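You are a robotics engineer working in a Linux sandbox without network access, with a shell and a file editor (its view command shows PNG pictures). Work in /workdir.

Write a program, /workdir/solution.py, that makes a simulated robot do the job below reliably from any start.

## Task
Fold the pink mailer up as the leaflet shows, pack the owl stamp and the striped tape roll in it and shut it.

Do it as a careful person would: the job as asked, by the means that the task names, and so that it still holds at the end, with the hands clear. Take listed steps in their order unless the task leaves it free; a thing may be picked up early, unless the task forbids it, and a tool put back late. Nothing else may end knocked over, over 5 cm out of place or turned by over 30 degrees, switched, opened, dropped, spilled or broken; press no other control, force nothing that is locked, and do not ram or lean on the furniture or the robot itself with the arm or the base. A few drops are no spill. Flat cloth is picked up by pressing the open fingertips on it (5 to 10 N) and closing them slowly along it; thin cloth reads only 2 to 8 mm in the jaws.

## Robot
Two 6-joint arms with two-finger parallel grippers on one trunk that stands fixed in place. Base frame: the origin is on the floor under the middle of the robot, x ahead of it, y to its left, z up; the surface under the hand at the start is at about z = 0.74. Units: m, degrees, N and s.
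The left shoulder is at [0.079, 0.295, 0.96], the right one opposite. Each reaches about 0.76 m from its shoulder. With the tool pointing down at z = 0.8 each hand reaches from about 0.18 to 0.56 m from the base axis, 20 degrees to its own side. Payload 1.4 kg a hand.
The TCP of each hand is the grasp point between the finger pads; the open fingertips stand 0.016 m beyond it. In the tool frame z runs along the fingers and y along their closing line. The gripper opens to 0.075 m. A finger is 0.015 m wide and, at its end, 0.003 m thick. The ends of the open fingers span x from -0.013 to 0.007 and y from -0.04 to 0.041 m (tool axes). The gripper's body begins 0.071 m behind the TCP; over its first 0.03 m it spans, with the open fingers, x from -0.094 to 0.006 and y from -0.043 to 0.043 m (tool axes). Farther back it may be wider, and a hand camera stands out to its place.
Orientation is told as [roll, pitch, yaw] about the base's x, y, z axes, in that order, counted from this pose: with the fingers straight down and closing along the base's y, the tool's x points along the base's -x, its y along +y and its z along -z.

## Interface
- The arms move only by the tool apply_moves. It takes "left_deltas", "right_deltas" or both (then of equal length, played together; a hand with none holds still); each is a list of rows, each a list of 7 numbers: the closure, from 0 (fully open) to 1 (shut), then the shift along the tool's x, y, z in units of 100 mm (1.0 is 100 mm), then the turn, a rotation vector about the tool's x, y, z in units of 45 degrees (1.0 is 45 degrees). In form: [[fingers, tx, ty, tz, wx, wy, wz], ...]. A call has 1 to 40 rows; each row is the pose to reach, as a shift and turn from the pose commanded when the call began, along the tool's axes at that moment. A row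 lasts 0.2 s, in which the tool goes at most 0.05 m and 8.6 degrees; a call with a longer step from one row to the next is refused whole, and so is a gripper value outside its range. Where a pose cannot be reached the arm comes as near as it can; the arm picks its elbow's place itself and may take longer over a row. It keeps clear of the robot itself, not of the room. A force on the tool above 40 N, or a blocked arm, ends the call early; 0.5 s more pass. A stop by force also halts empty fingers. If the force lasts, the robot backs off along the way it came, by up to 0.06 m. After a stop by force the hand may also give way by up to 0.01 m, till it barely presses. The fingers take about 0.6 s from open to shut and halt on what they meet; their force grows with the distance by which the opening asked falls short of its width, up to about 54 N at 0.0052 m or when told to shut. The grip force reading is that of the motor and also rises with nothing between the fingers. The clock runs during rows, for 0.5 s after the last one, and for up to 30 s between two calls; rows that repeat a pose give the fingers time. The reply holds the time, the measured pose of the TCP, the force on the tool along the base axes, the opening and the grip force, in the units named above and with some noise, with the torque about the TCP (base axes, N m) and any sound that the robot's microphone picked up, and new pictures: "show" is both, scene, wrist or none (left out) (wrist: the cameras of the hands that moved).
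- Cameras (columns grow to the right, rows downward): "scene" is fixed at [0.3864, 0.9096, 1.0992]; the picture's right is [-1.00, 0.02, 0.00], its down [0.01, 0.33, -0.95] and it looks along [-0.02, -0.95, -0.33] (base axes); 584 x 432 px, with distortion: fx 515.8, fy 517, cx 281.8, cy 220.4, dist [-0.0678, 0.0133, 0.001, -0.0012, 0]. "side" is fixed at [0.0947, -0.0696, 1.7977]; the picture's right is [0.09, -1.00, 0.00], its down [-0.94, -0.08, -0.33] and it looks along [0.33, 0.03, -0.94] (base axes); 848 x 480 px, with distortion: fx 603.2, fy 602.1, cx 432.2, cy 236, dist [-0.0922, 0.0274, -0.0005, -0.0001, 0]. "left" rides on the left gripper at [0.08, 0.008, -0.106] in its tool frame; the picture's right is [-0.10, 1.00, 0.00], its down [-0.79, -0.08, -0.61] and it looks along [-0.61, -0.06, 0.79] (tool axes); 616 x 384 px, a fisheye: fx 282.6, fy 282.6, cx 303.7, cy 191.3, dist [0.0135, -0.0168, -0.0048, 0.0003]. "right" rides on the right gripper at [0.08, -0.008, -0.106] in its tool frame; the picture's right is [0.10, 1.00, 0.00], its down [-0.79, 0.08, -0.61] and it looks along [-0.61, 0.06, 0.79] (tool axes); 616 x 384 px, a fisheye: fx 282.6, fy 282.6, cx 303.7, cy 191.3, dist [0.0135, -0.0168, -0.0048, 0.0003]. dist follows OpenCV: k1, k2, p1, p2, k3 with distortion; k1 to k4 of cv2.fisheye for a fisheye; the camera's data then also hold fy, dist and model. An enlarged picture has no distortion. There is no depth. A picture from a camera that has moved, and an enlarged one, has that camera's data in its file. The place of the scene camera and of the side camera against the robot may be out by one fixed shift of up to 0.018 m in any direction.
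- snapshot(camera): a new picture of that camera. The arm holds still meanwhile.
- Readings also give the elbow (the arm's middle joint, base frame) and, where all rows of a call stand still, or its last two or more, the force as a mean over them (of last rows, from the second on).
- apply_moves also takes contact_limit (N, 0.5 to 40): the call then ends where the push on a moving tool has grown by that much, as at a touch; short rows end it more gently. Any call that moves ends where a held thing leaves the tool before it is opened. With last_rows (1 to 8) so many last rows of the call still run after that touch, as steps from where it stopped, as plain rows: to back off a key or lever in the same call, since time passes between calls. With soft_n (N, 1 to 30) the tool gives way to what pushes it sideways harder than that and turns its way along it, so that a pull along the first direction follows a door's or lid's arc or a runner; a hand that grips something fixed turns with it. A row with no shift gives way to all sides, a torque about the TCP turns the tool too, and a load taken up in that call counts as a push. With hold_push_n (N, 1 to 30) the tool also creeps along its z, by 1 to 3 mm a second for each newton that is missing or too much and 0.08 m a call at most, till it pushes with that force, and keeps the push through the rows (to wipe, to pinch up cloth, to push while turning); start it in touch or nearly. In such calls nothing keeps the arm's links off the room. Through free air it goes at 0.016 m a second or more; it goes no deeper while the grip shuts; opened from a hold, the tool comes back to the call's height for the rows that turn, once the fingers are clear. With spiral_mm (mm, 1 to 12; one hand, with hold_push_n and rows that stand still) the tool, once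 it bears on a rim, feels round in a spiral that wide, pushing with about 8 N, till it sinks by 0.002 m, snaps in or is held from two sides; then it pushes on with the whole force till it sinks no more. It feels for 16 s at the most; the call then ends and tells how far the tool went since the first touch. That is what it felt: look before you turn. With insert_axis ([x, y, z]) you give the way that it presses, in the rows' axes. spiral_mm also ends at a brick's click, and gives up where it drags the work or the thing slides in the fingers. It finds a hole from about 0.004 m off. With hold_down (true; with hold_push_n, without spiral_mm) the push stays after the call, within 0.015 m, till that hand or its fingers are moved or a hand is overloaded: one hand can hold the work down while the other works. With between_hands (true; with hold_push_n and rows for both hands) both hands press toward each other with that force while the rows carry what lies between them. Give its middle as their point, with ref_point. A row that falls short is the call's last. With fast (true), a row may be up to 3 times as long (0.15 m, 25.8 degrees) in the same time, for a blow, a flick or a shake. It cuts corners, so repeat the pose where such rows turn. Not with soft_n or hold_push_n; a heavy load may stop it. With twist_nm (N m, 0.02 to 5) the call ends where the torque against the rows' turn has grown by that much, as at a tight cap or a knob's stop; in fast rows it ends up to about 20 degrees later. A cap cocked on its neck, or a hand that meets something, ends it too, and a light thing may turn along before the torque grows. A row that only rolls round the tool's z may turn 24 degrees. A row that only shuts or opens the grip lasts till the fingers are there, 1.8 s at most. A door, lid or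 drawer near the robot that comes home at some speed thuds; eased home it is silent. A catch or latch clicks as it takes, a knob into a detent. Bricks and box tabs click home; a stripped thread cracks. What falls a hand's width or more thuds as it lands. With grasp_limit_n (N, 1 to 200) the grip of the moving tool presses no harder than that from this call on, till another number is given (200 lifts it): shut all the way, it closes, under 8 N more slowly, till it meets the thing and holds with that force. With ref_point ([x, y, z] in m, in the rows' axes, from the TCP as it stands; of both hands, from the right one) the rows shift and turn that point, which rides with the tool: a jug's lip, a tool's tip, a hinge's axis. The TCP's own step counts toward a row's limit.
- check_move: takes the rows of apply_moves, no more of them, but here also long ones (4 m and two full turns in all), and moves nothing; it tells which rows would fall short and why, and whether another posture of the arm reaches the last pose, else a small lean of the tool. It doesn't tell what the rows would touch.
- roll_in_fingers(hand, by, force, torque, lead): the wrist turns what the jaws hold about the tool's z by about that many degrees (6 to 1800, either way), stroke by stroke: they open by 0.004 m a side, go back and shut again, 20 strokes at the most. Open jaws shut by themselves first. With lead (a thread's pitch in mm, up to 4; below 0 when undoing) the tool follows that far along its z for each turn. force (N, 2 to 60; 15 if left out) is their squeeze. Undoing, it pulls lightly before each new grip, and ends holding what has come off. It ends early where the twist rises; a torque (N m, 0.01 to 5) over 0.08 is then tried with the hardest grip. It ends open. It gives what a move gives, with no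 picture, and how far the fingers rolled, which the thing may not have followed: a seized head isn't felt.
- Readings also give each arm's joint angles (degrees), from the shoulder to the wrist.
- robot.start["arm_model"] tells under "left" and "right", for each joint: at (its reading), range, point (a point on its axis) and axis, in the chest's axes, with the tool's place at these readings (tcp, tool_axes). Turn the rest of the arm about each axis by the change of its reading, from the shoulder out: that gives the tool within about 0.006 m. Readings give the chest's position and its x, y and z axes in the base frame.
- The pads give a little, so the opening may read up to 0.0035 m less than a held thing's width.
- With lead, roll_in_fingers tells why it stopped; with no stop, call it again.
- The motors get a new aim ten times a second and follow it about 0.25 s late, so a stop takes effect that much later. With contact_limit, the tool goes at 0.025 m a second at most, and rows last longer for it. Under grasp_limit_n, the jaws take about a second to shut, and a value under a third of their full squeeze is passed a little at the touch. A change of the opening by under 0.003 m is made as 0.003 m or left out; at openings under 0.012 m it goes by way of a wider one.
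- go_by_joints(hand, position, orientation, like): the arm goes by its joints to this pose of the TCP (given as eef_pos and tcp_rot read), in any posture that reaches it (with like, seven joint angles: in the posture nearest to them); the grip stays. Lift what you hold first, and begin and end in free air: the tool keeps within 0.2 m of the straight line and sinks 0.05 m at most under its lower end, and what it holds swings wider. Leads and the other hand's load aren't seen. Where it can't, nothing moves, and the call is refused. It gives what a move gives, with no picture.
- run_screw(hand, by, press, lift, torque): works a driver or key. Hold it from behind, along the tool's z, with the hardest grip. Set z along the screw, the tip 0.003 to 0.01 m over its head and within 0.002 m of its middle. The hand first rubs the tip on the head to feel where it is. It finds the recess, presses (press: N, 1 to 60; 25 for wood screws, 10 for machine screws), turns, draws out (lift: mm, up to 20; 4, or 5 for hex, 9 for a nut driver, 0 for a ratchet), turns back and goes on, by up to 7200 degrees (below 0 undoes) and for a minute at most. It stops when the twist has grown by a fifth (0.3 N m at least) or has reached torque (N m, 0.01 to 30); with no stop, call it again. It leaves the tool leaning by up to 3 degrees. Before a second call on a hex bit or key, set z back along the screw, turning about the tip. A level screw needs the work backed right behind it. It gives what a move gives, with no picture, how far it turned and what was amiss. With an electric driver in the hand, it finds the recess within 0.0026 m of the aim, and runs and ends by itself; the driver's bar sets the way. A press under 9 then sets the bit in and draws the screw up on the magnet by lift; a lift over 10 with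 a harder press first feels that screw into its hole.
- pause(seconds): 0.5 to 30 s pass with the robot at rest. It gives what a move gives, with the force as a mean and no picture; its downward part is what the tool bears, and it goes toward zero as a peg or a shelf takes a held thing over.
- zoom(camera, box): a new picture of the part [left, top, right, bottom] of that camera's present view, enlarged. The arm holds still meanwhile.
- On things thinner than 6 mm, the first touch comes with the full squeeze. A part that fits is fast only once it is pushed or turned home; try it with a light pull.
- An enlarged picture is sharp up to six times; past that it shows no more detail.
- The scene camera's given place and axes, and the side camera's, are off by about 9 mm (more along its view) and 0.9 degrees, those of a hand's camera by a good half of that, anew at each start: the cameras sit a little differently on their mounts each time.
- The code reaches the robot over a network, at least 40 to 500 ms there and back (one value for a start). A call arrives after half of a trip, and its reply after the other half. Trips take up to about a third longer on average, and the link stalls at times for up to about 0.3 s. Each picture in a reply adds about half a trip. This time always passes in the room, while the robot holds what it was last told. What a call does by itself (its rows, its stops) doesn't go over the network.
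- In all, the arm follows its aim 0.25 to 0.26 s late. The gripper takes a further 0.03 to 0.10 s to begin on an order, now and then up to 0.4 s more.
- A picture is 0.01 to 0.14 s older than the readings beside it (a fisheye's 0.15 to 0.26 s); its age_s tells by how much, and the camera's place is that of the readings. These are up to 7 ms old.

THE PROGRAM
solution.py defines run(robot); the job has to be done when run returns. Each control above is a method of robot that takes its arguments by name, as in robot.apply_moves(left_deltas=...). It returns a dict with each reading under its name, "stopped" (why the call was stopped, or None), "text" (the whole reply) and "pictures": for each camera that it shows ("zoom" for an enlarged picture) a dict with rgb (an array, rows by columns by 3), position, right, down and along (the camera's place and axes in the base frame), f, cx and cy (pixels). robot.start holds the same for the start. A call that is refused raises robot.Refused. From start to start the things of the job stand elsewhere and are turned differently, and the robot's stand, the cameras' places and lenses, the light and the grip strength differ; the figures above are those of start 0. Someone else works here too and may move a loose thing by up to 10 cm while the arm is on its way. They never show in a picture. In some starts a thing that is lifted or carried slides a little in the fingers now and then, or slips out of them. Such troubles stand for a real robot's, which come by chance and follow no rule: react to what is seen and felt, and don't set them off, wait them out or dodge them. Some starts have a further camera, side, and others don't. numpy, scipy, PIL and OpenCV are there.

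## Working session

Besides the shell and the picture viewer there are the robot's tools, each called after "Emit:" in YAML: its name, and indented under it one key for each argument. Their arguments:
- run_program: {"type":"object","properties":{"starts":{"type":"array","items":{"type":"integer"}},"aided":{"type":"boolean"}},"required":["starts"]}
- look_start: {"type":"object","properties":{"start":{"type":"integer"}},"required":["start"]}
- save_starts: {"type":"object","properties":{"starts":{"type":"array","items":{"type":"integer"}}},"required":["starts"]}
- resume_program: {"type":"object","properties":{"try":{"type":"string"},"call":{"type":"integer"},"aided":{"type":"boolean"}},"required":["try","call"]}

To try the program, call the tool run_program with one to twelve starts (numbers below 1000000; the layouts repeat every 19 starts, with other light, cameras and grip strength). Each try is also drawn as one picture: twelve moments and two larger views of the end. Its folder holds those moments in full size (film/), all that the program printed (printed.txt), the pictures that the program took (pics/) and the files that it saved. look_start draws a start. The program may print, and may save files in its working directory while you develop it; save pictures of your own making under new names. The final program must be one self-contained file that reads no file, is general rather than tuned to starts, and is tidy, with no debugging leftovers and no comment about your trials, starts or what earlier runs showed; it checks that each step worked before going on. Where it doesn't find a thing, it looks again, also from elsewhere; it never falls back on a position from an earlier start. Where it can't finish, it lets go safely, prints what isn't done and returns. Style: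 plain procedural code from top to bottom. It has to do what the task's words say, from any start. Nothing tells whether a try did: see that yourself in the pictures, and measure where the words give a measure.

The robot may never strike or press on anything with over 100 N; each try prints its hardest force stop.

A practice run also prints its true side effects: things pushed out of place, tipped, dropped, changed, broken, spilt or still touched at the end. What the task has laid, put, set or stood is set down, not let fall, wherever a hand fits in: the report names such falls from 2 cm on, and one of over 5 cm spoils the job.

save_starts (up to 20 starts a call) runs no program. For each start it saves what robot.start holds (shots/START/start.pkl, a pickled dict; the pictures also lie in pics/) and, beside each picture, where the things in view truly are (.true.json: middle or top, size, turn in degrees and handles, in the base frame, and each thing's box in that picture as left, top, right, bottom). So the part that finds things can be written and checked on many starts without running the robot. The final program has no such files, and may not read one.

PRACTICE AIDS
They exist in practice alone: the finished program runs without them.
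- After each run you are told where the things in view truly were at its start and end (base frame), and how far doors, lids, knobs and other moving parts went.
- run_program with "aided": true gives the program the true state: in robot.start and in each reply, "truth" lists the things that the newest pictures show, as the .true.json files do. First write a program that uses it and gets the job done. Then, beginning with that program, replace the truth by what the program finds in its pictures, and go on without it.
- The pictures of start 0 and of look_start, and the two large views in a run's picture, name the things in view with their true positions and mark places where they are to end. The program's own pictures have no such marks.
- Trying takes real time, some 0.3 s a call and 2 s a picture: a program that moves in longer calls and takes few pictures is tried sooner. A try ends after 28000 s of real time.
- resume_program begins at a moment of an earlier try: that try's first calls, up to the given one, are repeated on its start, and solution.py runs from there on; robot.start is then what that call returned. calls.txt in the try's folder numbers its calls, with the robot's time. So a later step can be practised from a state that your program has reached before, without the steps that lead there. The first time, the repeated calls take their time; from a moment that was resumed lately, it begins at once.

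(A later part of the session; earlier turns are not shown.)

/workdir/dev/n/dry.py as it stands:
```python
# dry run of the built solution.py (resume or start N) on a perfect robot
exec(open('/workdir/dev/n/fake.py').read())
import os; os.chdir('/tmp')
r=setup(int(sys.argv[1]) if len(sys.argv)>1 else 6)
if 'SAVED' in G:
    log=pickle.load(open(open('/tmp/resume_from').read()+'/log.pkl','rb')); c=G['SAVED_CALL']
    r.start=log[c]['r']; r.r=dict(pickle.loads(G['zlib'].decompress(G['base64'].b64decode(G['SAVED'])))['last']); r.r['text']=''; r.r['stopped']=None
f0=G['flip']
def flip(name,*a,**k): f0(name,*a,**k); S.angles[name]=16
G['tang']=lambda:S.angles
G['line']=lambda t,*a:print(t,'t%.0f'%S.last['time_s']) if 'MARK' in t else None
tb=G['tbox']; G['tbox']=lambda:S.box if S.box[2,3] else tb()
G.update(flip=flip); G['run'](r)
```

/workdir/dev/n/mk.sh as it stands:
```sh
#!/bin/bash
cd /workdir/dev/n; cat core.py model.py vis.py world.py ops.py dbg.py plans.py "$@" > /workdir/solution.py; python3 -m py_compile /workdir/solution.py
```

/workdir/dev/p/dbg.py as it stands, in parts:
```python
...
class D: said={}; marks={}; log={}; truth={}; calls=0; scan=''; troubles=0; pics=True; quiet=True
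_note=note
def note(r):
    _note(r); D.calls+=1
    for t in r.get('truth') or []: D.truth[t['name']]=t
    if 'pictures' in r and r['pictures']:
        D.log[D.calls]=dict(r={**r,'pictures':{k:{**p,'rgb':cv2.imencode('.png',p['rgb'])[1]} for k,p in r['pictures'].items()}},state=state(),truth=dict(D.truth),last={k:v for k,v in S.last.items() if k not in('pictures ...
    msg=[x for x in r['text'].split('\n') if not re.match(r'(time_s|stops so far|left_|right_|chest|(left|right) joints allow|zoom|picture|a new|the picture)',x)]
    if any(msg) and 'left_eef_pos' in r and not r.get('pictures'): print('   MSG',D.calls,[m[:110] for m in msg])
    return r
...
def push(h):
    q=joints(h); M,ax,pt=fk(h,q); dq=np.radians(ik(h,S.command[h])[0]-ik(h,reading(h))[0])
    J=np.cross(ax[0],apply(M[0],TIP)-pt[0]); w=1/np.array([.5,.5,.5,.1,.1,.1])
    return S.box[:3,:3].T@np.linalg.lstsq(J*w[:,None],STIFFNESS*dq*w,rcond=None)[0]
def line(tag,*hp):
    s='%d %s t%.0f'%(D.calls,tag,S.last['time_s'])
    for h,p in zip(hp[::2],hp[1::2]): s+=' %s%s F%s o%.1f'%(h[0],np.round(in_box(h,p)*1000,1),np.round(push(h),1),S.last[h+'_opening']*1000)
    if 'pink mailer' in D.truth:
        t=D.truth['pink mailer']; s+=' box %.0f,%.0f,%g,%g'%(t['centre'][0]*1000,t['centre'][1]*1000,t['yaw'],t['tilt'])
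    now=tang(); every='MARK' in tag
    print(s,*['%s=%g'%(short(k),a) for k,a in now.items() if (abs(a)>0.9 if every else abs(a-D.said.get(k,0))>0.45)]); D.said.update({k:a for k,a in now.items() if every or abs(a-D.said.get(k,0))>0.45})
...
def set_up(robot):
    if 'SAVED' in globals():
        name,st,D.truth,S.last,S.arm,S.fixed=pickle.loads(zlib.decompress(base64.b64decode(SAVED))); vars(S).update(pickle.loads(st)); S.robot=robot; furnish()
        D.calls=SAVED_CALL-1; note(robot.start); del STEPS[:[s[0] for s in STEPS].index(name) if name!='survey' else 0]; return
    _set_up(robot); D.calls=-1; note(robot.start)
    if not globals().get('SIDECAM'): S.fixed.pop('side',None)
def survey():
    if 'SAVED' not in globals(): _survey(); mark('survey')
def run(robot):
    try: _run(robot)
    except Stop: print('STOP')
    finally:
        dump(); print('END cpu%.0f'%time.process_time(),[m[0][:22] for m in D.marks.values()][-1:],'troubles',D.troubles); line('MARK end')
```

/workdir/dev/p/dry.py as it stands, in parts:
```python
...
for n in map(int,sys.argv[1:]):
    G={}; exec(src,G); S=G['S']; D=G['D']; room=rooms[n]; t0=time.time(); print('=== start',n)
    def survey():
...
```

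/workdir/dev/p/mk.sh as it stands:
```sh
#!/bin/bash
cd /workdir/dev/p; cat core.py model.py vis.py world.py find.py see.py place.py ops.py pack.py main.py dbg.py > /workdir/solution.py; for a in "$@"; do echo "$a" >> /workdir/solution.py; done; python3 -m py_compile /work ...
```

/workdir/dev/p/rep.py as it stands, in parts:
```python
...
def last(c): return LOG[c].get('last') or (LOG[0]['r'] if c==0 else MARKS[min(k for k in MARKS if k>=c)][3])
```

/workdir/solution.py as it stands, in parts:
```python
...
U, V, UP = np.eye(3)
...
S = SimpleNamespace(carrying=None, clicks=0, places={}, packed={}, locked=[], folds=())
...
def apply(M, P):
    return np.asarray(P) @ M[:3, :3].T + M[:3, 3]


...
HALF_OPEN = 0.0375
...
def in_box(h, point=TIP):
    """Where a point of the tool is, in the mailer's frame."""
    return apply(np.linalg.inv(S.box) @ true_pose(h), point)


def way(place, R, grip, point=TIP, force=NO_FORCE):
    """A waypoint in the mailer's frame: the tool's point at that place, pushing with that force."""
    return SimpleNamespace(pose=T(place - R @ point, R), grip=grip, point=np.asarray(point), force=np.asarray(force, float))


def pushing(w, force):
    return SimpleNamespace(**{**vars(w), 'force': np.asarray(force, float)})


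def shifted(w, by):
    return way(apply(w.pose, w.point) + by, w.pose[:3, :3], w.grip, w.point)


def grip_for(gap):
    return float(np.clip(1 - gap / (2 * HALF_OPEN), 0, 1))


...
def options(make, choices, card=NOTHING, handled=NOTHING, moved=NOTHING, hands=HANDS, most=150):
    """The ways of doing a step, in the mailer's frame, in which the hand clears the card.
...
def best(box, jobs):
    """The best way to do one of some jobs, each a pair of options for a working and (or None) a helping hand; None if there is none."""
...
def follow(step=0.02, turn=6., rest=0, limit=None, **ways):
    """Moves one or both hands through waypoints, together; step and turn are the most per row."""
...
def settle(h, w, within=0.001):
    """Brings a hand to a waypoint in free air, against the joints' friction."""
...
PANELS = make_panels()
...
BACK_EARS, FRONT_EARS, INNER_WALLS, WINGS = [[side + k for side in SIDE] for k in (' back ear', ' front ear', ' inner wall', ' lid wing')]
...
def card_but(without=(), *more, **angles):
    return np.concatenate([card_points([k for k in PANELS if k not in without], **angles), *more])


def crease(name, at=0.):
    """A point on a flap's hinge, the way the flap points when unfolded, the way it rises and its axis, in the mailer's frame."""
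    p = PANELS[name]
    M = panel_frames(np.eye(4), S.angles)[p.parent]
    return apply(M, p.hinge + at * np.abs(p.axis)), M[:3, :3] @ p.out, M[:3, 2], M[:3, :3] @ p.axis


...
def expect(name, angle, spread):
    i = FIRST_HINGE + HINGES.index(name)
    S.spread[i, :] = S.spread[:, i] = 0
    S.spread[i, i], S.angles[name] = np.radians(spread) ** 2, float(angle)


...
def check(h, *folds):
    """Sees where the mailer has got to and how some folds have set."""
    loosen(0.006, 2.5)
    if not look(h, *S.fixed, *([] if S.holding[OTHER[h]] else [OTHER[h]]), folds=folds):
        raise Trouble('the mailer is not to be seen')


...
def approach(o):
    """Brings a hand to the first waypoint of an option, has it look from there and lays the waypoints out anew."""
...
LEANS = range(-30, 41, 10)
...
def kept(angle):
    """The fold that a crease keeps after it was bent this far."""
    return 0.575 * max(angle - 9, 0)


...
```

Emit:
run_program:
  starts: [2,10,15,17]
  aided: true

```text
start 2: the program ran to its end; ended at 37 s after 20 calls; force stops 0; side effects: none; picture: runs/053_start2/film.png
truly, at the start (base frame, m): pink mailer middle [0.302, 0.109, 0.741], turned -70.0 degrees; owl stamp middle [0.4, -0.236, 0.753], turned 85.0 degrees; pink mailer inside top [0.306, 0.111, 0.743], turned -70.0 degrees; striped tape roll middle [0.32, -0.222, 0.753], turned -100.0 degrees; order tray middle [0.361, -0.229, 0.744], turned 80.0 degrees; pink mailer back wall middle [0.38, 0.138, 0.741], turned to -0.0 degrees (shut 90.0, open 0.0); pink mailer front wall middle [0.225, 0.081, 0.741], turned to 0.0 degrees (shut 90.0, open 0.0); pink mailer right outer wall middle [0.344, -0.003, 0.741], turned to -0.0 degrees (shut 90.0, open 0.0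); pink mailer right inner wall middle [0.368, -0.068, 0.741], turned to -0.0 degrees (shut 90.0, open 0.0); pink mailer right back ear middle [0.416, 0.036, 0.741], turned to 0.0 degrees (shut 90.0, open 0.0); pink mailer right front ear middle [0.263, -0.02, 0.741], turned to -0.0 degrees (shut 90.0, open 0.0); pink mailer right wall top middle [0.356, -0.036, 0.741], turned to -0.0 degrees (shut 90.0, open 0.0); pink mailer left outer wall middle [0.261, 0.222, 0.741], turned to -0.0 degrees (shut 90.0, open 0.0); pink mailer left back ear middle [0.342, 0.238, 0.741], turned to 0.0 degrees (shut 90.0, open 0.0); pink mailer lid middle [0.457, 0.166, 0.741], turned to -0.0 degrees (shut 90.0, open 0.0); pink mailer left front ear middle [0.189, 0.182, 0.741], turned to -0.0 degrees (shut 90.0, open 0.0)
truly, at the end (base frame, m): pink mailer middle [0.302, 0.111, 0.742], turned -71.0 degrees; owl stamp middle [0.4, -0.236, 0.753], turned 85.0 degrees; pink mailer inside top [0.306, 0.112, 0.743], turned -71.0 degrees; striped tape roll middle [0.32, -0.222, 0.753], turned -100.0 degrees; pink mailer right back ear middle [0.414, 0.037, 0.748], turned to 17.0 degrees (shut 90.0, open 0.0); pink mailer right outer wall middle [0.342, -0.003, 0.742], turned to 0.1 degrees (shut 90.0, open 0.0); pink mailer right lid wing middle [0.49, 0.071, 0.742], turned to 0.2 degrees (shut 90.0, open 0.0); pink mailer back wall middle [0.38, 0.138, 0.741], turned to 0.0 degrees (shut 90.0, open 0.0); pink mailer right wall top middle [0.353, -0.035, 0.742], turned to -0.0 degrees (shut 90.0, open 0.0); pink mailer right inner wall middle [0.365, -0.067, 0.742], turned to -0.0 degrees (shut 90.0, open 0.0); pink mailer lid middle [0.457, 0.165, 0.742], turned to 0.1 degrees (shut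 90.0, open 0.0); pink mailer right front ear middle [0.261, -0.018, 0.742], turned to 0.0 degrees (shut 90.0, open 0.0); pink mailer front wall middle [0.224, 0.083, 0.742], turned to -0.0 degrees (shut 90.0, open 0.0); pink mailer tuck flap middle [0.53, 0.191, 0.742], turned to -0.0 degrees (shut 90.0, open 0.0); pink mailer left back ear middle [0.343, 0.239, 0.742], turned to 0.0 degrees (shut 90.0, open 0.0); pink mailer left lid wing middle [0.424, 0.26, 0.742], turned to -0.0 degrees (shut 90.0, open 0.0)
truly, parts that move: pink mailer back wall turns from 90 (shut) to 0 (open) degrees: -0 at the start, -0 to 0.1 on the way, 0 at the end; pink mailer front wall turns from 90 (shut) to 0 (open) degrees: 0 at the start, 0 to 0 on the way, -0 at the end; pink mailer right outer wall turns from 90 (shut) to 0 (open) degrees: -0 at the start, -0 to 0.1 on the way, 0.1 at the end; pink mailer right inner wall turns from 90 (shut) to 0 (open) degrees: -0 at the start, -0 to -0 on the way, -0 at the end; pink mailer right back ear turns from 90 (shut) to 0 (open) degrees: 0 at the start, 0 to 44.3 on the way, 17 at the end; pink mailer right front ear turns from 90 (shut) to 0 (open) degrees: -0 at the start, -0 to -0 on the way, 0 at the end; pink mailer right wall top turns from 90 (shut) to 0 (open) degrees: -0 at the start, -0 to -0 on the way, -0 at the end; pink mailer left outer wall turns from 90 (shut) to 0 (open) degrees: -0 at the start, -0 to -0 on the way, -0 at the end
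5 see sc?1.00/1.00 l1.00/0.99 r0.89/0.90 e[3 1 0]   t7 box 302,109,-70,0
   item owl  s[402 -236 84]0.65 l[441 -170 0]0.21 r[403 -234 85]0.80 T[400 -236 753] 85 0
   item tape s[321 -222 100]0.54 l[262 -78 118]0.34 r[322 -220 82]0.96 T[320 -222 753] -100 0
   places leaf[592 169 7] tray[362 -228 80] owl [403 -234 85] tape[322 -220 82] edge 0.160
5 == MARK survey cpu4 t7 box 302,109,-70,0
  go left room 20/20 cost 1 [31 68 54 68 85 50] flip_ways right back ear 0.078 1 -10
7 see l0.99/0.99 e[0 0 -0]   t16 box 302,109,-70,0
13 press t25 l[77.5 78.5 1] F[1.2 -0.5 -16.2] o59.7 l[137.1 77.7 -2.2] F[1.2 -0.5 -16.2] o59.7 box 302,109,-70,0
15 turn t33 l[80.2 79.5 -3.4] F[-3.5 -0.1 -11.2] o42.0 box 304,109,-70,0 rbe=44.3
20 see l0.93/0.94 sc0.99/1.00 r0.84/0.84 e[0 -0 0] rbe:17/17 [57] t36 box 302,111,-71,0 rbe=17
20 == MARK lift the back ears cpu5 t36 box 302,111,-71,0 rbe=17
STOP
END cpu5 ['lift the back ears'] troubles 0
20 MARK end t36 box 302,111,-71,0 rbe=17

start 10: the program ran to its end; ended at 40 s after 19 calls; force stops 0; side effects: none; picture: runs/053_start10/film.png
truly, at the start (base frame, m): pink mailer middle [0.347, 0.149, 0.741], turned -29.0 degrees; owl stamp middle [0.498, -0.149, 0.753], turned 78.0 degrees; pink mailer inside top [0.349, 0.153, 0.743], turned -29.0 degrees; striped tape roll middle [0.419, -0.125, 0.753], turned -107.0 degrees; pink mailer left outer wall middle [0.242, 0.208, 0.741], turned to -0.0 degrees (shut 90.0, open 0.0); pink mailer front wall middle [0.306, 0.077, 0.741], turned to 0.0 degrees (shut 90.0, open 0.0); pink mailer left front ear middle [0.213, 0.131, 0.741], turned to -0.0 degrees (shut 90.0, open 0.0); pink mailer back wall middle [0.388, 0.221, 0.741], turned to -0.0 degrees (shut 90.0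, open 0.0); pink mailer left back ear middle [0.293, 0.273, 0.741], turned to 0.0 degrees (shut 90.0, open 0.0); pink mailer left wall top middle [0.212, 0.225, 0.741], turned to -0.0 degrees (shut 90.0, open 0.0); order tray middle [0.46, -0.138, 0.744], turned 73.0 degrees; pink mailer left inner wall middle [0.182, 0.242, 0.741], turned to -0.0 degrees (shut 90.0, open 0.0); pink mailer right front ear middle [0.4, 0.025, 0.741], turned to -0.0 degrees (shut 90.0, open 0.0); pink mailer right outer wall middle [0.451, 0.09, 0.741], turned to -0.0 degrees (shut 90.0, open 0.0); pink mailer left lid wing middle [0.34, 0.341, 0.741], turned to 0.0 degrees (shut 90.0, open 0.0); pink mailer lid middle [0.428, 0.292, 0.741], turned to -0.0 degrees (shut 90.0, open 0.0)
truly, at the end (base frame, m): pink mailer middle [0.35, 0.147, 0.742], turned -30.0 degrees; owl stamp middle [0.498, -0.149, 0.753], turned 78.0 degrees; pink mailer inside top [0.352, 0.15, 0.743], turned -30.0 degrees; striped tape roll middle [0.419, -0.125, 0.753], turned -107.0 degrees; pink mailer right back ear middle [0.483, 0.165, 0.748], turned to 17.4 degrees (shut 90.0, open 0.0); pink mailer right outer wall middle [0.454, 0.087, 0.742], turned to 0.0 degrees (shut 90.0, open 0.0); pink mailer right lid wing middle [0.518, 0.24, 0.742], turned to 0.1 degrees (shut 90.0, open 0.0); pink mailer back wall middle [0.391, 0.219, 0.741], turned to -0.0 degrees (shut 90.0, open 0.0); pink mailer right wall top middle [0.484, 0.07, 0.742], turned to -0.0 degrees (shut 90.0, open 0.0); pink mailer lid middle [0.431, 0.29, 0.742], turned to 0.1 degrees (shut 90.0, open 0.0); pink mailer right inner wall middle [0.514, 0.053, 0.742], turned to -0.0 degrees (shut 90.0, open 0.0); pink mailer right front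 ear middle [0.403, 0.023, 0.742], turned to 0.0 degrees (shut 90.0, open 0.0); pink mailer front wall middle [0.309, 0.075, 0.742], turned to -0.0 degrees (shut 90.0, open 0.0); pink mailer tuck flap middle [0.47, 0.357, 0.742], turned to -0.0 degrees (shut 90.0, open 0.0); pink mailer left back ear middle [0.297, 0.271, 0.742], turned to 0.0 degrees (shut 90.0, open 0.0); pink mailer left lid wing middle [0.345, 0.339, 0.742], turned to 0.0 degrees (shut 90.0, open 0.0)
truly, parts that move: pink mailer left outer wall turns from 90 (shut) to 0 (open) degrees: -0 at the start, -0 to -0 on the way, -0 at the end; pink mailer front wall turns from 90 (shut) to 0 (open) degrees: 0 at the start, 0 to 0 on the way, -0 at the end; pink mailer left front ear turns from 90 (shut) to 0 (open) degrees: -0 at the start, -0 to -0 on the way, -0 at the end; pink mailer back wall turns from 90 (shut) to 0 (open) degrees: -0 at the start, -0 to -0 on the way, -0 at the end; pink mailer left back ear turns from 90 (shut) to 0 (open) degrees: 0 at the start, 0 to 0 on the way, 0 at the end; pink mailer left wall top turns from 90 (shut) to 0 (open) degrees: -0 at the start, -0 to -0 on the way, -0 at the end; pink mailer left inner wall turns from 90 (shut) to 0 (open) degrees: -0 at the start, -0 to -0 on the way, -0 at the end; pink mailer right front ear turns from 90 (shut) to 0 (open) degrees: -0 at the start, -0 to -0 on the way, 0 at the end
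5 see sc0.99/0.99 l0.98/0.99 r0.65/0.63 e[-11 5 -0]   t7 box 347,149,-29,0
   item owl  s[488 -145 88]0.53 l[488 -147 95]0.36 r[491 -142 80]0.65 T[498 -149 753] 78 0
   item tape s[410 -121 122]0.59 l[475 -15 88]0.20 r[413 -120 55]0.90 T[419 -125 753] -107 0
   places leaf[632 175 -5] tray[452 -133 74] owl [491 -142 80] tape[413 -120 55] edge 0.146
5 == MARK survey cpu4 t7 box 347,149,-29,0
  go left room 29/29 cost 2 [6 63 67 62 73 66] flip_ways right back ear 0.078 1 -20
7 see l0.97/0.97 e[-16 5 -0]   t17 box 347,149,-29,0
12 press t26 l[78.2 81.2 -1.7] F[2.4 -1.2 -16.4] o59.5 l[137.8 79.2 -4.6] F[2.4 -1.2 -16.4] o59.5 box 347,149,-29,0
14 turn t36 l[79.7 82 -3.7] F[-0.8 0.2 -13.1] o42.8 box 349,147,-30,0 rbe=44.2
19 see l0.99/0.99 sc0.97/0.96 r?0.59/0.61 e[-16 5 0] rbe:16/17.4 [31] t39 box 350,147,-30,0 rbe=17.4
19 == MARK lift the back ears cpu5 t39 box 350,147,-30,0 rbe=17.4
STOP
END cpu5 ['lift the back ears'] troubles 0
19 MARK end t39 box 350,147,-30,0 rbe=17.4

start 15: the program ran to its end; ended at 46 s after 20 calls; force stops 0; side effects: none; picture: runs/053_start15/film.png
truly, at the start (base frame, m): pink mailer middle [0.494, 0.222, 0.741], turned -68.0 degrees; owl stamp middle [0.476, -0.126, 0.753], turned -59.0 degrees; pink mailer inside top [0.498, 0.223, 0.743], turned -68.0 degrees; striped tape roll middle [0.55, -0.089, 0.753], turned 116.0 degrees; pink mailer left front ear middle [0.377, 0.29, 0.741], turned to -0.0 degrees (shut 90.0, open 0.0); pink mailer front wall middle [0.417, 0.19, 0.741], turned to 0.0 degrees (shut 90.0, open 0.0); pink mailer left outer wall middle [0.448, 0.333, 0.741], turned to -0.0 degrees (shut 90.0, open 0.0); pink mailer left wall top middle [0.435, 0.365, 0.741], turned to -0.0 degrees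 (shut 90.0, open 0.0); pink mailer left inner wall middle [0.422, 0.396, 0.741], turned to -0.0 degrees (shut 90.0, open 0.0); pink mailer right front ear middle [0.46, 0.091, 0.741], turned to -0.0 degrees (shut 90.0, open 0.0); pink mailer left back ear middle [0.528, 0.352, 0.741], turned to 0.0 degrees (shut 90.0, open 0.0); pink mailer back wall middle [0.571, 0.253, 0.741], turned to -0.0 degrees (shut 90.0, open 0.0); pink mailer right outer wall middle [0.54, 0.111, 0.741], turned to -0.0 degrees (shut 90.0, open 0.0); pink mailer right wall top middle [0.553, 0.079, 0.741], turned to -0.0 degrees (shut 90.0, open 0.0); pink mailer right back ear middle [0.61, 0.153, 0.741], turned to 0.0 degrees (shut 90.0, open 0.0); pink mailer left lid wing middle [0.607, 0.377, 0.741], turned to 0.0 degrees (shut 90.0, open 0.0)
truly, at the end (base frame, m): pink mailer middle [0.494, 0.221, 0.742], turned -67.0 degrees; owl stamp middle [0.476, -0.126, 0.753], turned -59.0 degrees; pink mailer inside top [0.497, 0.223, 0.743], turned -67.0 degrees; striped tape roll middle [0.55, -0.089, 0.753], turned 116.0 degrees; pink mailer left back ear middle [0.528, 0.352, 0.742], turned to 0.7 degrees (shut 90.0, open 0.0); pink mailer left outer wall middle [0.447, 0.332, 0.742], turned to 0.1 degrees (shut 90.0, open 0.0); pink mailer left lid wing middle [0.607, 0.377, 0.742], turned to 0.3 degrees (shut 90.0, open 0.0); pink mailer back wall middle [0.57, 0.253, 0.741], turned to 0.0 degrees (shut 90.0, open 0.0); pink mailer left wall top middle [0.434, 0.364, 0.742], turned to -0.0 degrees (shut 90.0, open 0.0); pink mailer left inner wall middle [0.421, 0.395, 0.742], turned to -0.0 degrees (shut 90.0, open 0.0); pink mailer lid middle [0.645, 0.284, 0.742], turned to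 0.0 degrees (shut 90.0, open 0.0); pink mailer left front ear middle [0.377, 0.289, 0.742], turned to 0.0 degrees (shut 90.0, open 0.0); pink mailer front wall middle [0.417, 0.189, 0.742], turned to -0.0 degrees (shut 90.0, open 0.0); pink mailer tuck flap middle [0.717, 0.314, 0.742], turned to -0.0 degrees (shut 90.0, open 0.0); pink mailer right back ear middle [0.61, 0.153, 0.741], turned to 0.0 degrees (shut 90.0, open 0.0); pink mailer right lid wing middle [0.684, 0.192, 0.742], turned to -0.0 degrees (shut 90.0, open 0.0)
truly, parts that move: pink mailer left front ear turns from 90 (shut) to 0 (open) degrees: -0 at the start, -0 to -0 on the way, 0 at the end; pink mailer front wall turns from 90 (shut) to 0 (open) degrees: 0 at the start, 0 to 0 on the way, -0 at the end; pink mailer left outer wall turns from 90 (shut) to 0 (open) degrees: -0 at the start, -0 to 0.1 on the way, 0.1 at the end; pink mailer left wall top turns from 90 (shut) to 0 (open) degrees: -0 at the start, -0 to -0 on the way, -0 at the end; pink mailer left inner wall turns from 90 (shut) to 0 (open) degrees: -0 at the start, -0 to -0 on the way, -0 at the end; pink mailer right front ear turns from 90 (shut) to 0 (open) degrees: -0 at the start, -0 to -0 on the way, -0 at the end; pink mailer left back ear turns from 90 (shut) to 0 (open) degrees: 0 at the start, 0 to 0.7 on the way, 0.7 at the end; pink mailer back wall turns from 90 (shut) to 0 (open) degrees: -0 at the start, -0 to 0.2 on the way, 0 at the end
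5 see sc?0.35/0.32 l?0.32/0.18 r?0.37/0.25 e[84 30 -113]   t8 box 494,222,-68,0
5 see sc1.00/1.00 l?1.00/1.00 r?0.98/0.98 e[-12 1 1]   t8 box 494,222,-68,0
   item owl  s[467 -127 -63]0.60 l[466 -127 -54]0.58 r[467 -123 -55]0.65 T[476 -126 753] -59 0
   item tape s[540 -88 -75]0.42 l[539 -89 -18]0.54 r[540 -86 -32]0.74 T[550 -89 753] 116 0
   places leaf[781 185 6] tray[503 -107 -63] owl [467 -123 -55] tape[540 -86 -32] edge 0.277
5 == MARK survey cpu8 t8 box 494,222,-68,0
  go left room 24/24 cost 2 [-7 45 95 20 92 16] flip_ways left back ear 0.078 -1 -20
7 see l0.95/0.95 e[-13 1 1]   t20 box 494,222,-68,0
13 press t31 l[-80.9 76.5 -1] F[0 0.7 -16.6] o59.9 l[-140.6 76.4 -3.1] F[0 0.7 -16.6] o59.9 box 494,222,-68,0
15 turn t41 l[-78.6 73.3 -5.2] F[-0.1 -0 -14] o39.8 box 494,221,-67,0
20 see l0.83/0.86 sc0.99/0.99 r0.96/0.96 e[-13 0 -0] lbe:0/0.7 [78] t45 box 494,221,-67,0 lbe=0.7
20 == MARK lift the back ears cpu9 t45 box 494,221,-67,0
STOP
END cpu9 ['lift the back ears'] troubles 0
20 MARK end t45 box 494,221,-67,0

start 17: the program ran to its end; ended at 34 s after 18 calls; force stops 0; side effects: none; picture: runs/053_start17/film.png
truly, at the start (base frame, m): pink mailer middle [0.25, 0.225, 0.741], turned -73.0 degrees; owl stamp middle [0.287, -0.067, 0.753], turned -93.0 degrees; pink mailer inside top [0.253, 0.226, 0.743], turned -73.0 degrees; striped tape roll middle [0.368, -0.078, 0.753], turned 82.0 degrees; pink mailer back wall middle [0.329, 0.25, 0.741], turned to -0.0 degrees (shut 90.0, open 0.0); pink mailer left back ear middle [0.295, 0.352, 0.741], turned to 0.0 degrees (shut 90.0, open 0.0); pink mailer left outer wall middle [0.214, 0.339, 0.741], turned to -0.0 degrees (shut 90.0, open 0.0); pink mailer left wall top middle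 [0.203, 0.373, 0.741], turned to -0.0 degrees (shut 90.0, open 0.0); pink mailer left front ear middle [0.14, 0.303, 0.741], turned to -0.0 degrees (shut 90.0, open 0.0); pink mailer front wall middle [0.171, 0.2, 0.741], turned to 0.0 degrees (shut 90.0, open 0.0); pink mailer left lid wing middle [0.376, 0.369, 0.741], turned to 0.0 degrees (shut 90.0, open 0.0); pink mailer lid middle [0.407, 0.274, 0.741], turned to -0.0 degrees (shut 90.0, open 0.0); pink mailer left inner wall middle [0.193, 0.405, 0.741], turned to -0.0 degrees (shut 90.0, open 0.0); pink mailer right back ear middle [0.36, 0.147, 0.741], turned to 0.0 degrees (shut 90.0, open 0.0); pink mailer right outer wall middle [0.285, 0.11, 0.741], turned to -0.0 degrees (shut 90.0, open 0.0); pink mailer right lid wing middle [0.436, 0.179, 0.741], turned to 0.0 degrees (shut 90.0, open 0.0)
truly, at the end (base frame, m): pink mailer middle [0.249, 0.224, 0.742], turned -73.0 degrees; owl stamp middle [0.287, -0.067, 0.753], turned -93.0 degrees; pink mailer inside top [0.253, 0.226, 0.743], turned -73.0 degrees; striped tape roll middle [0.368, -0.078, 0.753], turned 82.0 degrees; pink mailer right back ear middle [0.359, 0.146, 0.744], turned to 5.9 degrees (shut 90.0, open 0.0); pink mailer right outer wall middle [0.285, 0.11, 0.742], turned to 0.0 degrees (shut 90.0, open 0.0); pink mailer right lid wing middle [0.436, 0.178, 0.742], turned to 0.2 degrees (shut 90.0, open 0.0); pink mailer back wall middle [0.329, 0.249, 0.741], turned to -0.0 degrees (shut 90.0, open 0.0); pink mailer right wall top middle [0.295, 0.077, 0.742], turned to -0.0 degrees (shut 90.0, open 0.0); pink mailer right inner wall middle [0.305, 0.044, 0.742], turned to -0.0 degrees (shut 90.0, open 0.0); pink mailer lid middle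 [0.406, 0.273, 0.742], turned to 0.1 degrees (shut 90.0, open 0.0); pink mailer right front ear middle [0.203, 0.097, 0.742], turned to 0.0 degrees (shut 90.0, open 0.0); pink mailer front wall middle [0.17, 0.2, 0.741], turned to 0.0 degrees (shut 90.0, open 0.0); pink mailer tuck flap middle [0.48, 0.297, 0.742], turned to -0.0 degrees (shut 90.0, open 0.0); pink mailer left back ear middle [0.295, 0.351, 0.742], turned to 0.0 degrees (shut 90.0, open 0.0); pink mailer left lid wing middle [0.376, 0.369, 0.742], turned to -0.0 degrees (shut 90.0, open 0.0)
truly, parts that move: pink mailer back wall turns from 90 (shut) to 0 (open) degrees: -0 at the start, -0 to -0 on the way, -0 at the end; pink mailer left back ear turns from 90 (shut) to 0 (open) degrees: 0 at the start, 0 to 0 on the way, 0 at the end; pink mailer left outer wall turns from 90 (shut) to 0 (open) degrees: -0 at the start, -0 to -0 on the way, -0 at the end; pink mailer left wall top turns from 90 (shut) to 0 (open) degrees: -0 at the start, -0 to -0 on the way, -0 at the end; pink mailer left front ear turns from 90 (shut) to 0 (open) degrees: -0 at the start, -0 to -0 on the way, -0 at the end; pink mailer front wall turns from 90 (shut) to 0 (open) degrees: 0 at the start, 0 to 0 on the way, 0 at the end; pink mailer left lid wing turns from 90 (shut) to 0 (open) degrees: 0 at the start, 0 to 0 on the way, -0 at the end; pink mailer lid turns from 90 (shut) to 0 (open) degrees: -0 at the start, -0 to 0.1 on the way, 0.1 at the end
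5 see sc0.97/0.97 l0.98/0.98 r0.60/0.60 e[6 2 0]   t8 box 250,225,-73,0
   item owl  s[291 -66 243]0.56 l[410 -16 178]0.21 r[292 -65 -93]0.73 T[287 -67 753] -93 0
   item tape s[374 -74 96]0.66 l[174 64 194]0.25 r[336 -67 122]0.29 T[368 -78 753] 82 0
   places leaf[584 139 6] tray[333 -69 82] owl [292 -65 -93] tape[374 -74 96] edge 0.151
5 == MARK survey cpu4 t8 box 250,225,-73,0
  go left room 60/60 cost 0 [23 41 104 37 93 41] flip_ways right back ear 0.078 1 0
7 see l0.96/0.96 e[4 0 0]   t16 box 250,225,-73,0
11 press t22 l[77.6 77.9 2.3] F[1 -0.5 -19] o59.6 l[137.2 77.7 -0.8] F[1 -0.5 -19] o59.6 box 250,225,-73,0
13 turn t31 l[76.1 80 -3.2] F[-1.3 -0.7 -11.8] o41.4 box 250,224,-72,0 rbe=5.9
18 see l0.98/0.96 sc0.95/0.96 r0.68/0.64 e[5 0 0] rbe:6/5.9 [48] t34 box 249,224,-73,0
18 == MARK lift the back ears cpu5 t34 box 249,224,-73,0 rbe=5.9
STOP
END cpu5 ['lift the back ears'] troubles 0
18 MARK end t34 box 249,224,-73,0 rbe=5.9
```

```bash
cd /workdir/runs; ls -ld --time-style=full-iso 05[3-9]*; for d in 05[3-9]*; do ls -l --time-style=full-iso $d/solution.py $d/printed.txt $d/film.png | cut -c30-; done
```

```text
drwxr-xr-x 4 agent agent 4096 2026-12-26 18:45:40.061121706 +0000 053_start10
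drwxr-xr-x 4 agent agent 4096 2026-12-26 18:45:42.521121796 +0000 053_start15
drwxr-xr-x 4 agent agent 4096 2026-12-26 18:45:34.413121499 +0000 053_start17
drwxr-xr-x 4 agent agent 4096 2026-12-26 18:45:31.533121394 +0000 053_start2
559 1970-01-01 00:00:00.000000000 +0000 053_start10/film.png
984 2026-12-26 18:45:32.350660840 +0000 053_start10/printed.txt
255 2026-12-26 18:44:21.760747508 +0000 053_start10/solution.py
706 1970-01-01 00:00:00.000000000 +0000 053_start15/film.png
032 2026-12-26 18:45:34.538038570 +0000 053_start15/printed.txt
255 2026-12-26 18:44:20.846567092 +0000 053_start15/solution.py
545 1970-01-01 00:00:00.000000000 +0000 053_start17/film.png
945 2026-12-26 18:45:27.207436427 +0000 053_start17/printed.txt
255 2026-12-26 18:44:22.563292520 +0000 053_start17/solution.py
434 1970-01-01 00:00:00.000000000 +0000 053_start2/film.png
970 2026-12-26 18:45:23.857678666 +0000 053_start2/printed.txt
255 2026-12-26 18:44:21.961090596 +0000 053_start2/solution.py
```

```bash
cd /workdir; cat runs/053_start17/calls.txt | cut -c1-200 | sed -n 8,20p; ls runs/053_start17/film; tail -n +58 /tmp/dryA.txt | grep -E "===|Stopp|Trying|Error|sim "
```

```text
8 17.3 s apply_moves
9 18.3 s apply_moves
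10 19.7 s apply_moves
11 21.6 s apply_moves
12 27.4 s apply_moves
13 31.1 s apply_moves
14 32.3 s apply_moves
15 33.9 s apply_moves
16 33.9 s snapshot
17 34.0 s zoom
18 34.1 s snapshot
00_0s.png
01_8s.png
02_8s.png
03_8s.png
04_16s.png
05_16s.png
06_22s.png
07_22s.png
08_27s.png
09_34s.png
10_34s.png
11_34s.png
sim 990 real 78
=== start 8
sim 979 real 44
=== start 9
sim 951 real 99
=== start 10
sim 1027 real 74
=== start 11
sim 933 real 31
=== start 12
sim 976 real 58
=== start 13
sim 938 real 30
=== start 14
sim 1000 real 49
=== start 15
Trying again to fold the back ears: the mailer cannot be moved
Trying again to fold the back ears: the mailer cannot be moved
Trying again to fold the back ears: the mailer cannot be moved
Trying again to fold the back ears: the mailer cannot be moved
sim 145 real 70
```

View /workdir/runs/053_start15/film.png

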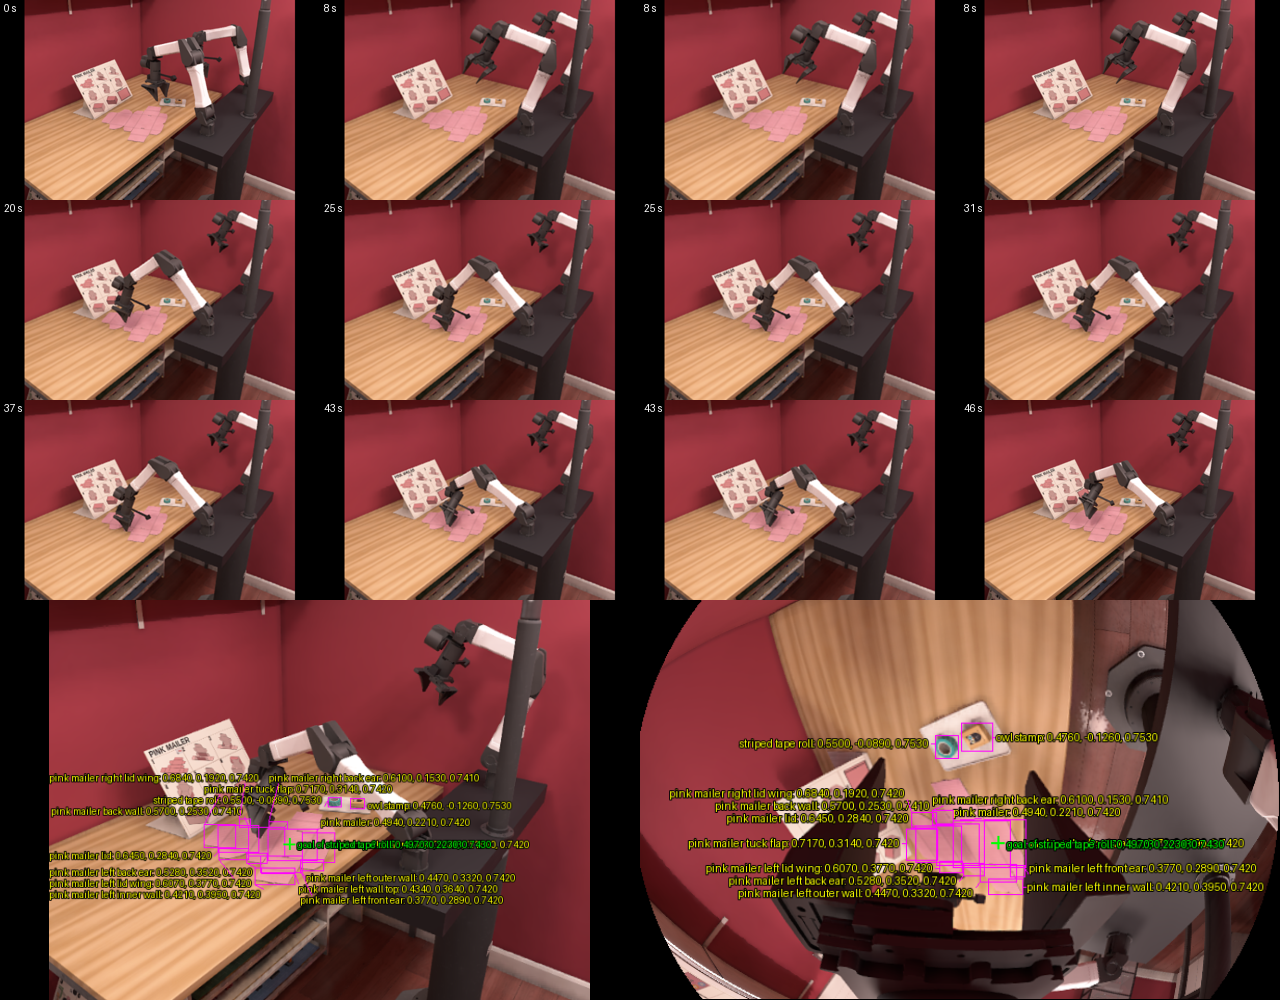

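```bash
cd /workdir/dev/p; python3 - <<'E'
s=open('dbg.py').read()
s=s.replace("_note=note\n","""_note=note
import builtins
def print(*a,**k):
    if globals().get('TOFILE'):
        with open('log.txt','a') as f: builtins.print(*a,**k,file=f)
        if not str(a[0]).startswith(('END','Stopped','Trying')): return
    builtins.print(*a,**k)
""")
s=s.replace("""s+=' %s%s F%s o%.1f'%(h[0],np.round(in_box(h,p)*1000,1),np.round(push(h),1),S.last[h+'_opening']*1000)""","""s+=' %s%s F%s o%.1f g%.0f'%(h[0],np.round(in_box(h,p)*1000,1),np.round(push(h),1),S.last[h+'_opening']*1000,S.last[h+'_grasp_force'])""")
s=s.replace("    finally:\n","    except Exception:\n        import traceback; print('END crash',traceback.format_exc()[-900:])\n    finally:\n")
open('dbg.py','w').write(s)
s=open('mk.sh').read()
s=s.replace('for a in "$@"; do echo "$a" >> /workdir/solution.py; done','echo TOFILE=1 >> /workdir/solution.py; for a in "$@"; do if [ -f "$a" ]; then cat "$a"; else echo "$a"; fi >> /workdir/solution.py; done')
open('mk.sh','w').write(s)
s=open('dry.py').read()
s=s.replace("G={}; exec(src,G);","G={}; exec(src,G); G['TOFILE']=0;")
open('dry.py','w').write(s)
E
cat > x1.py <<'E'
def tips(tag,h,w):
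    half=S.last[h+'_opening']/2; f=np.sign(w.point[1]); a=in_box(h,np.array([w.point[0],f*half,.016])); b=in_box(h,np.array([w.point[0],-f*half,.016]))
    hinge,out,_,_=crease(D.name)
    line('%s in%.1f z%.1f out%.1f z%.1f F%s o%.1f g%.1f'%(tag,(a-hinge)@out*1000,a[2]*1000,((b-hinge)@out-PANELS[D.name].length)*1000,b[2]*1000,np.round(push(h),1),half*2000,S.last[h+'_grasp_force']))
def xflip(name,var):
    spots=[0.0775] if name in BACK_EARS else [-0.028, 0.028] if name in INNER_WALLS else [-0.045, 0.045]
    found=best(S.box,[(options(flip_ways, product([name], spots, (1, -1), LEANS), card_but()), None)])
    if not found or found.room<0.006: return True
    o=found.worker; D.name=name; print('VAR',var)
    h, ways = approach(o)
    settle(h, ways[1]); tips('above',h,ways[1])
    follow(0.003, rest=1, **{h: ways[2]}); tips('touch',h,ways[1])
    hinge,out,_,axis=crease(name); span=PANELS[name].length+0.008; f=np.sign(ways[1].point[1])
    if var:
        w=ways[2]; mid=way(apply(w.pose,w.point)+0.55*span*out-0.0005*UP,w.pose[:3,:3],w.grip,w.point-0.55*span*f*V,-15*UP)
        follow(0.005, rest=1, **{h: mid}); tips('mid',h,ways[1])
        mid.grip+=0.008/0.075; ways[3].grip+=0.008/0.075
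        follow(0.005, rest=1, **{h: mid}); tips('seat',h,ways[1])
    follow(0.005, rest=1, **{h: ways[3]}); tips('press',h,ways[1])
    for w in ways[3:-1]: w.grip=ways[2].grip+0.25
    follow(rest=1, limit=11, **{h: ways[3]}); tips('closed',h,ways[1])
    for a,b in ((4,5),(5,6),(6,8),(8,12)):
        follow(0.01, 3, **{h: ways[a:b]}); tips('turn',h,ways[1])
    R, wide = ways[-2].pose[:3, :3], min(S.last[h + '_opening'] / 2 + 0.004, HALF_OPEN)
    tip = ways[-2].point * [1, 0, 1] + np.sign(ways[-2].point[1]) * wide * V
    free = way(in_box(h, tip - np.sign(tip[1]) * 0.004 * V), R, grip_for(2 * wide), tip)
    follow(rest=1, limit=200, **{h: pushing(free, -6 * UP)})
    follow(**{h: [shifted(free, z * UP) for z in (0.015, 0.06)]})
    expect(o.choice[0], kept(38), 5)
    check(h, name)
    return S.angles[name]>9
def _run(robot):
    set_up(robot); survey(); k=0
    for name in ['left back ear','right back ear','front wall',*INNER_WALLS]:
        for i in range(2):
            k+=1
            if xflip(name,(k+1)%2): break
E
./mk.sh x1.py; tail -5 /tmp/dryA.txt | cut -c1-200
```

```text
  move [0.354 0.16 -111.633] -> [0.354 0.223 -73.387] room 21 cost 13/4 n213 from 5 cost 14
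 car:l67/0 sid:r21/4  move [0.354 0.223 -73.387] -> [0.352 0.166 -112.955] room 20 cost 2/0 n229 from 5 cost 11
 car:l62/0 pic:r20/2 put:r20/2 pic:r22/3 put:r22/8  move [0.352 0.166 -112.955] -> [0.352 0.131 -83.131] room 33 cost 4/0 n47 from None
 car:l62/0 cur:r33/0 cur:l43/0 ben:r29/5 clo:l23/3END cpu1006 ['shut the lid'] troubles 1
sim 1001 real 87
```

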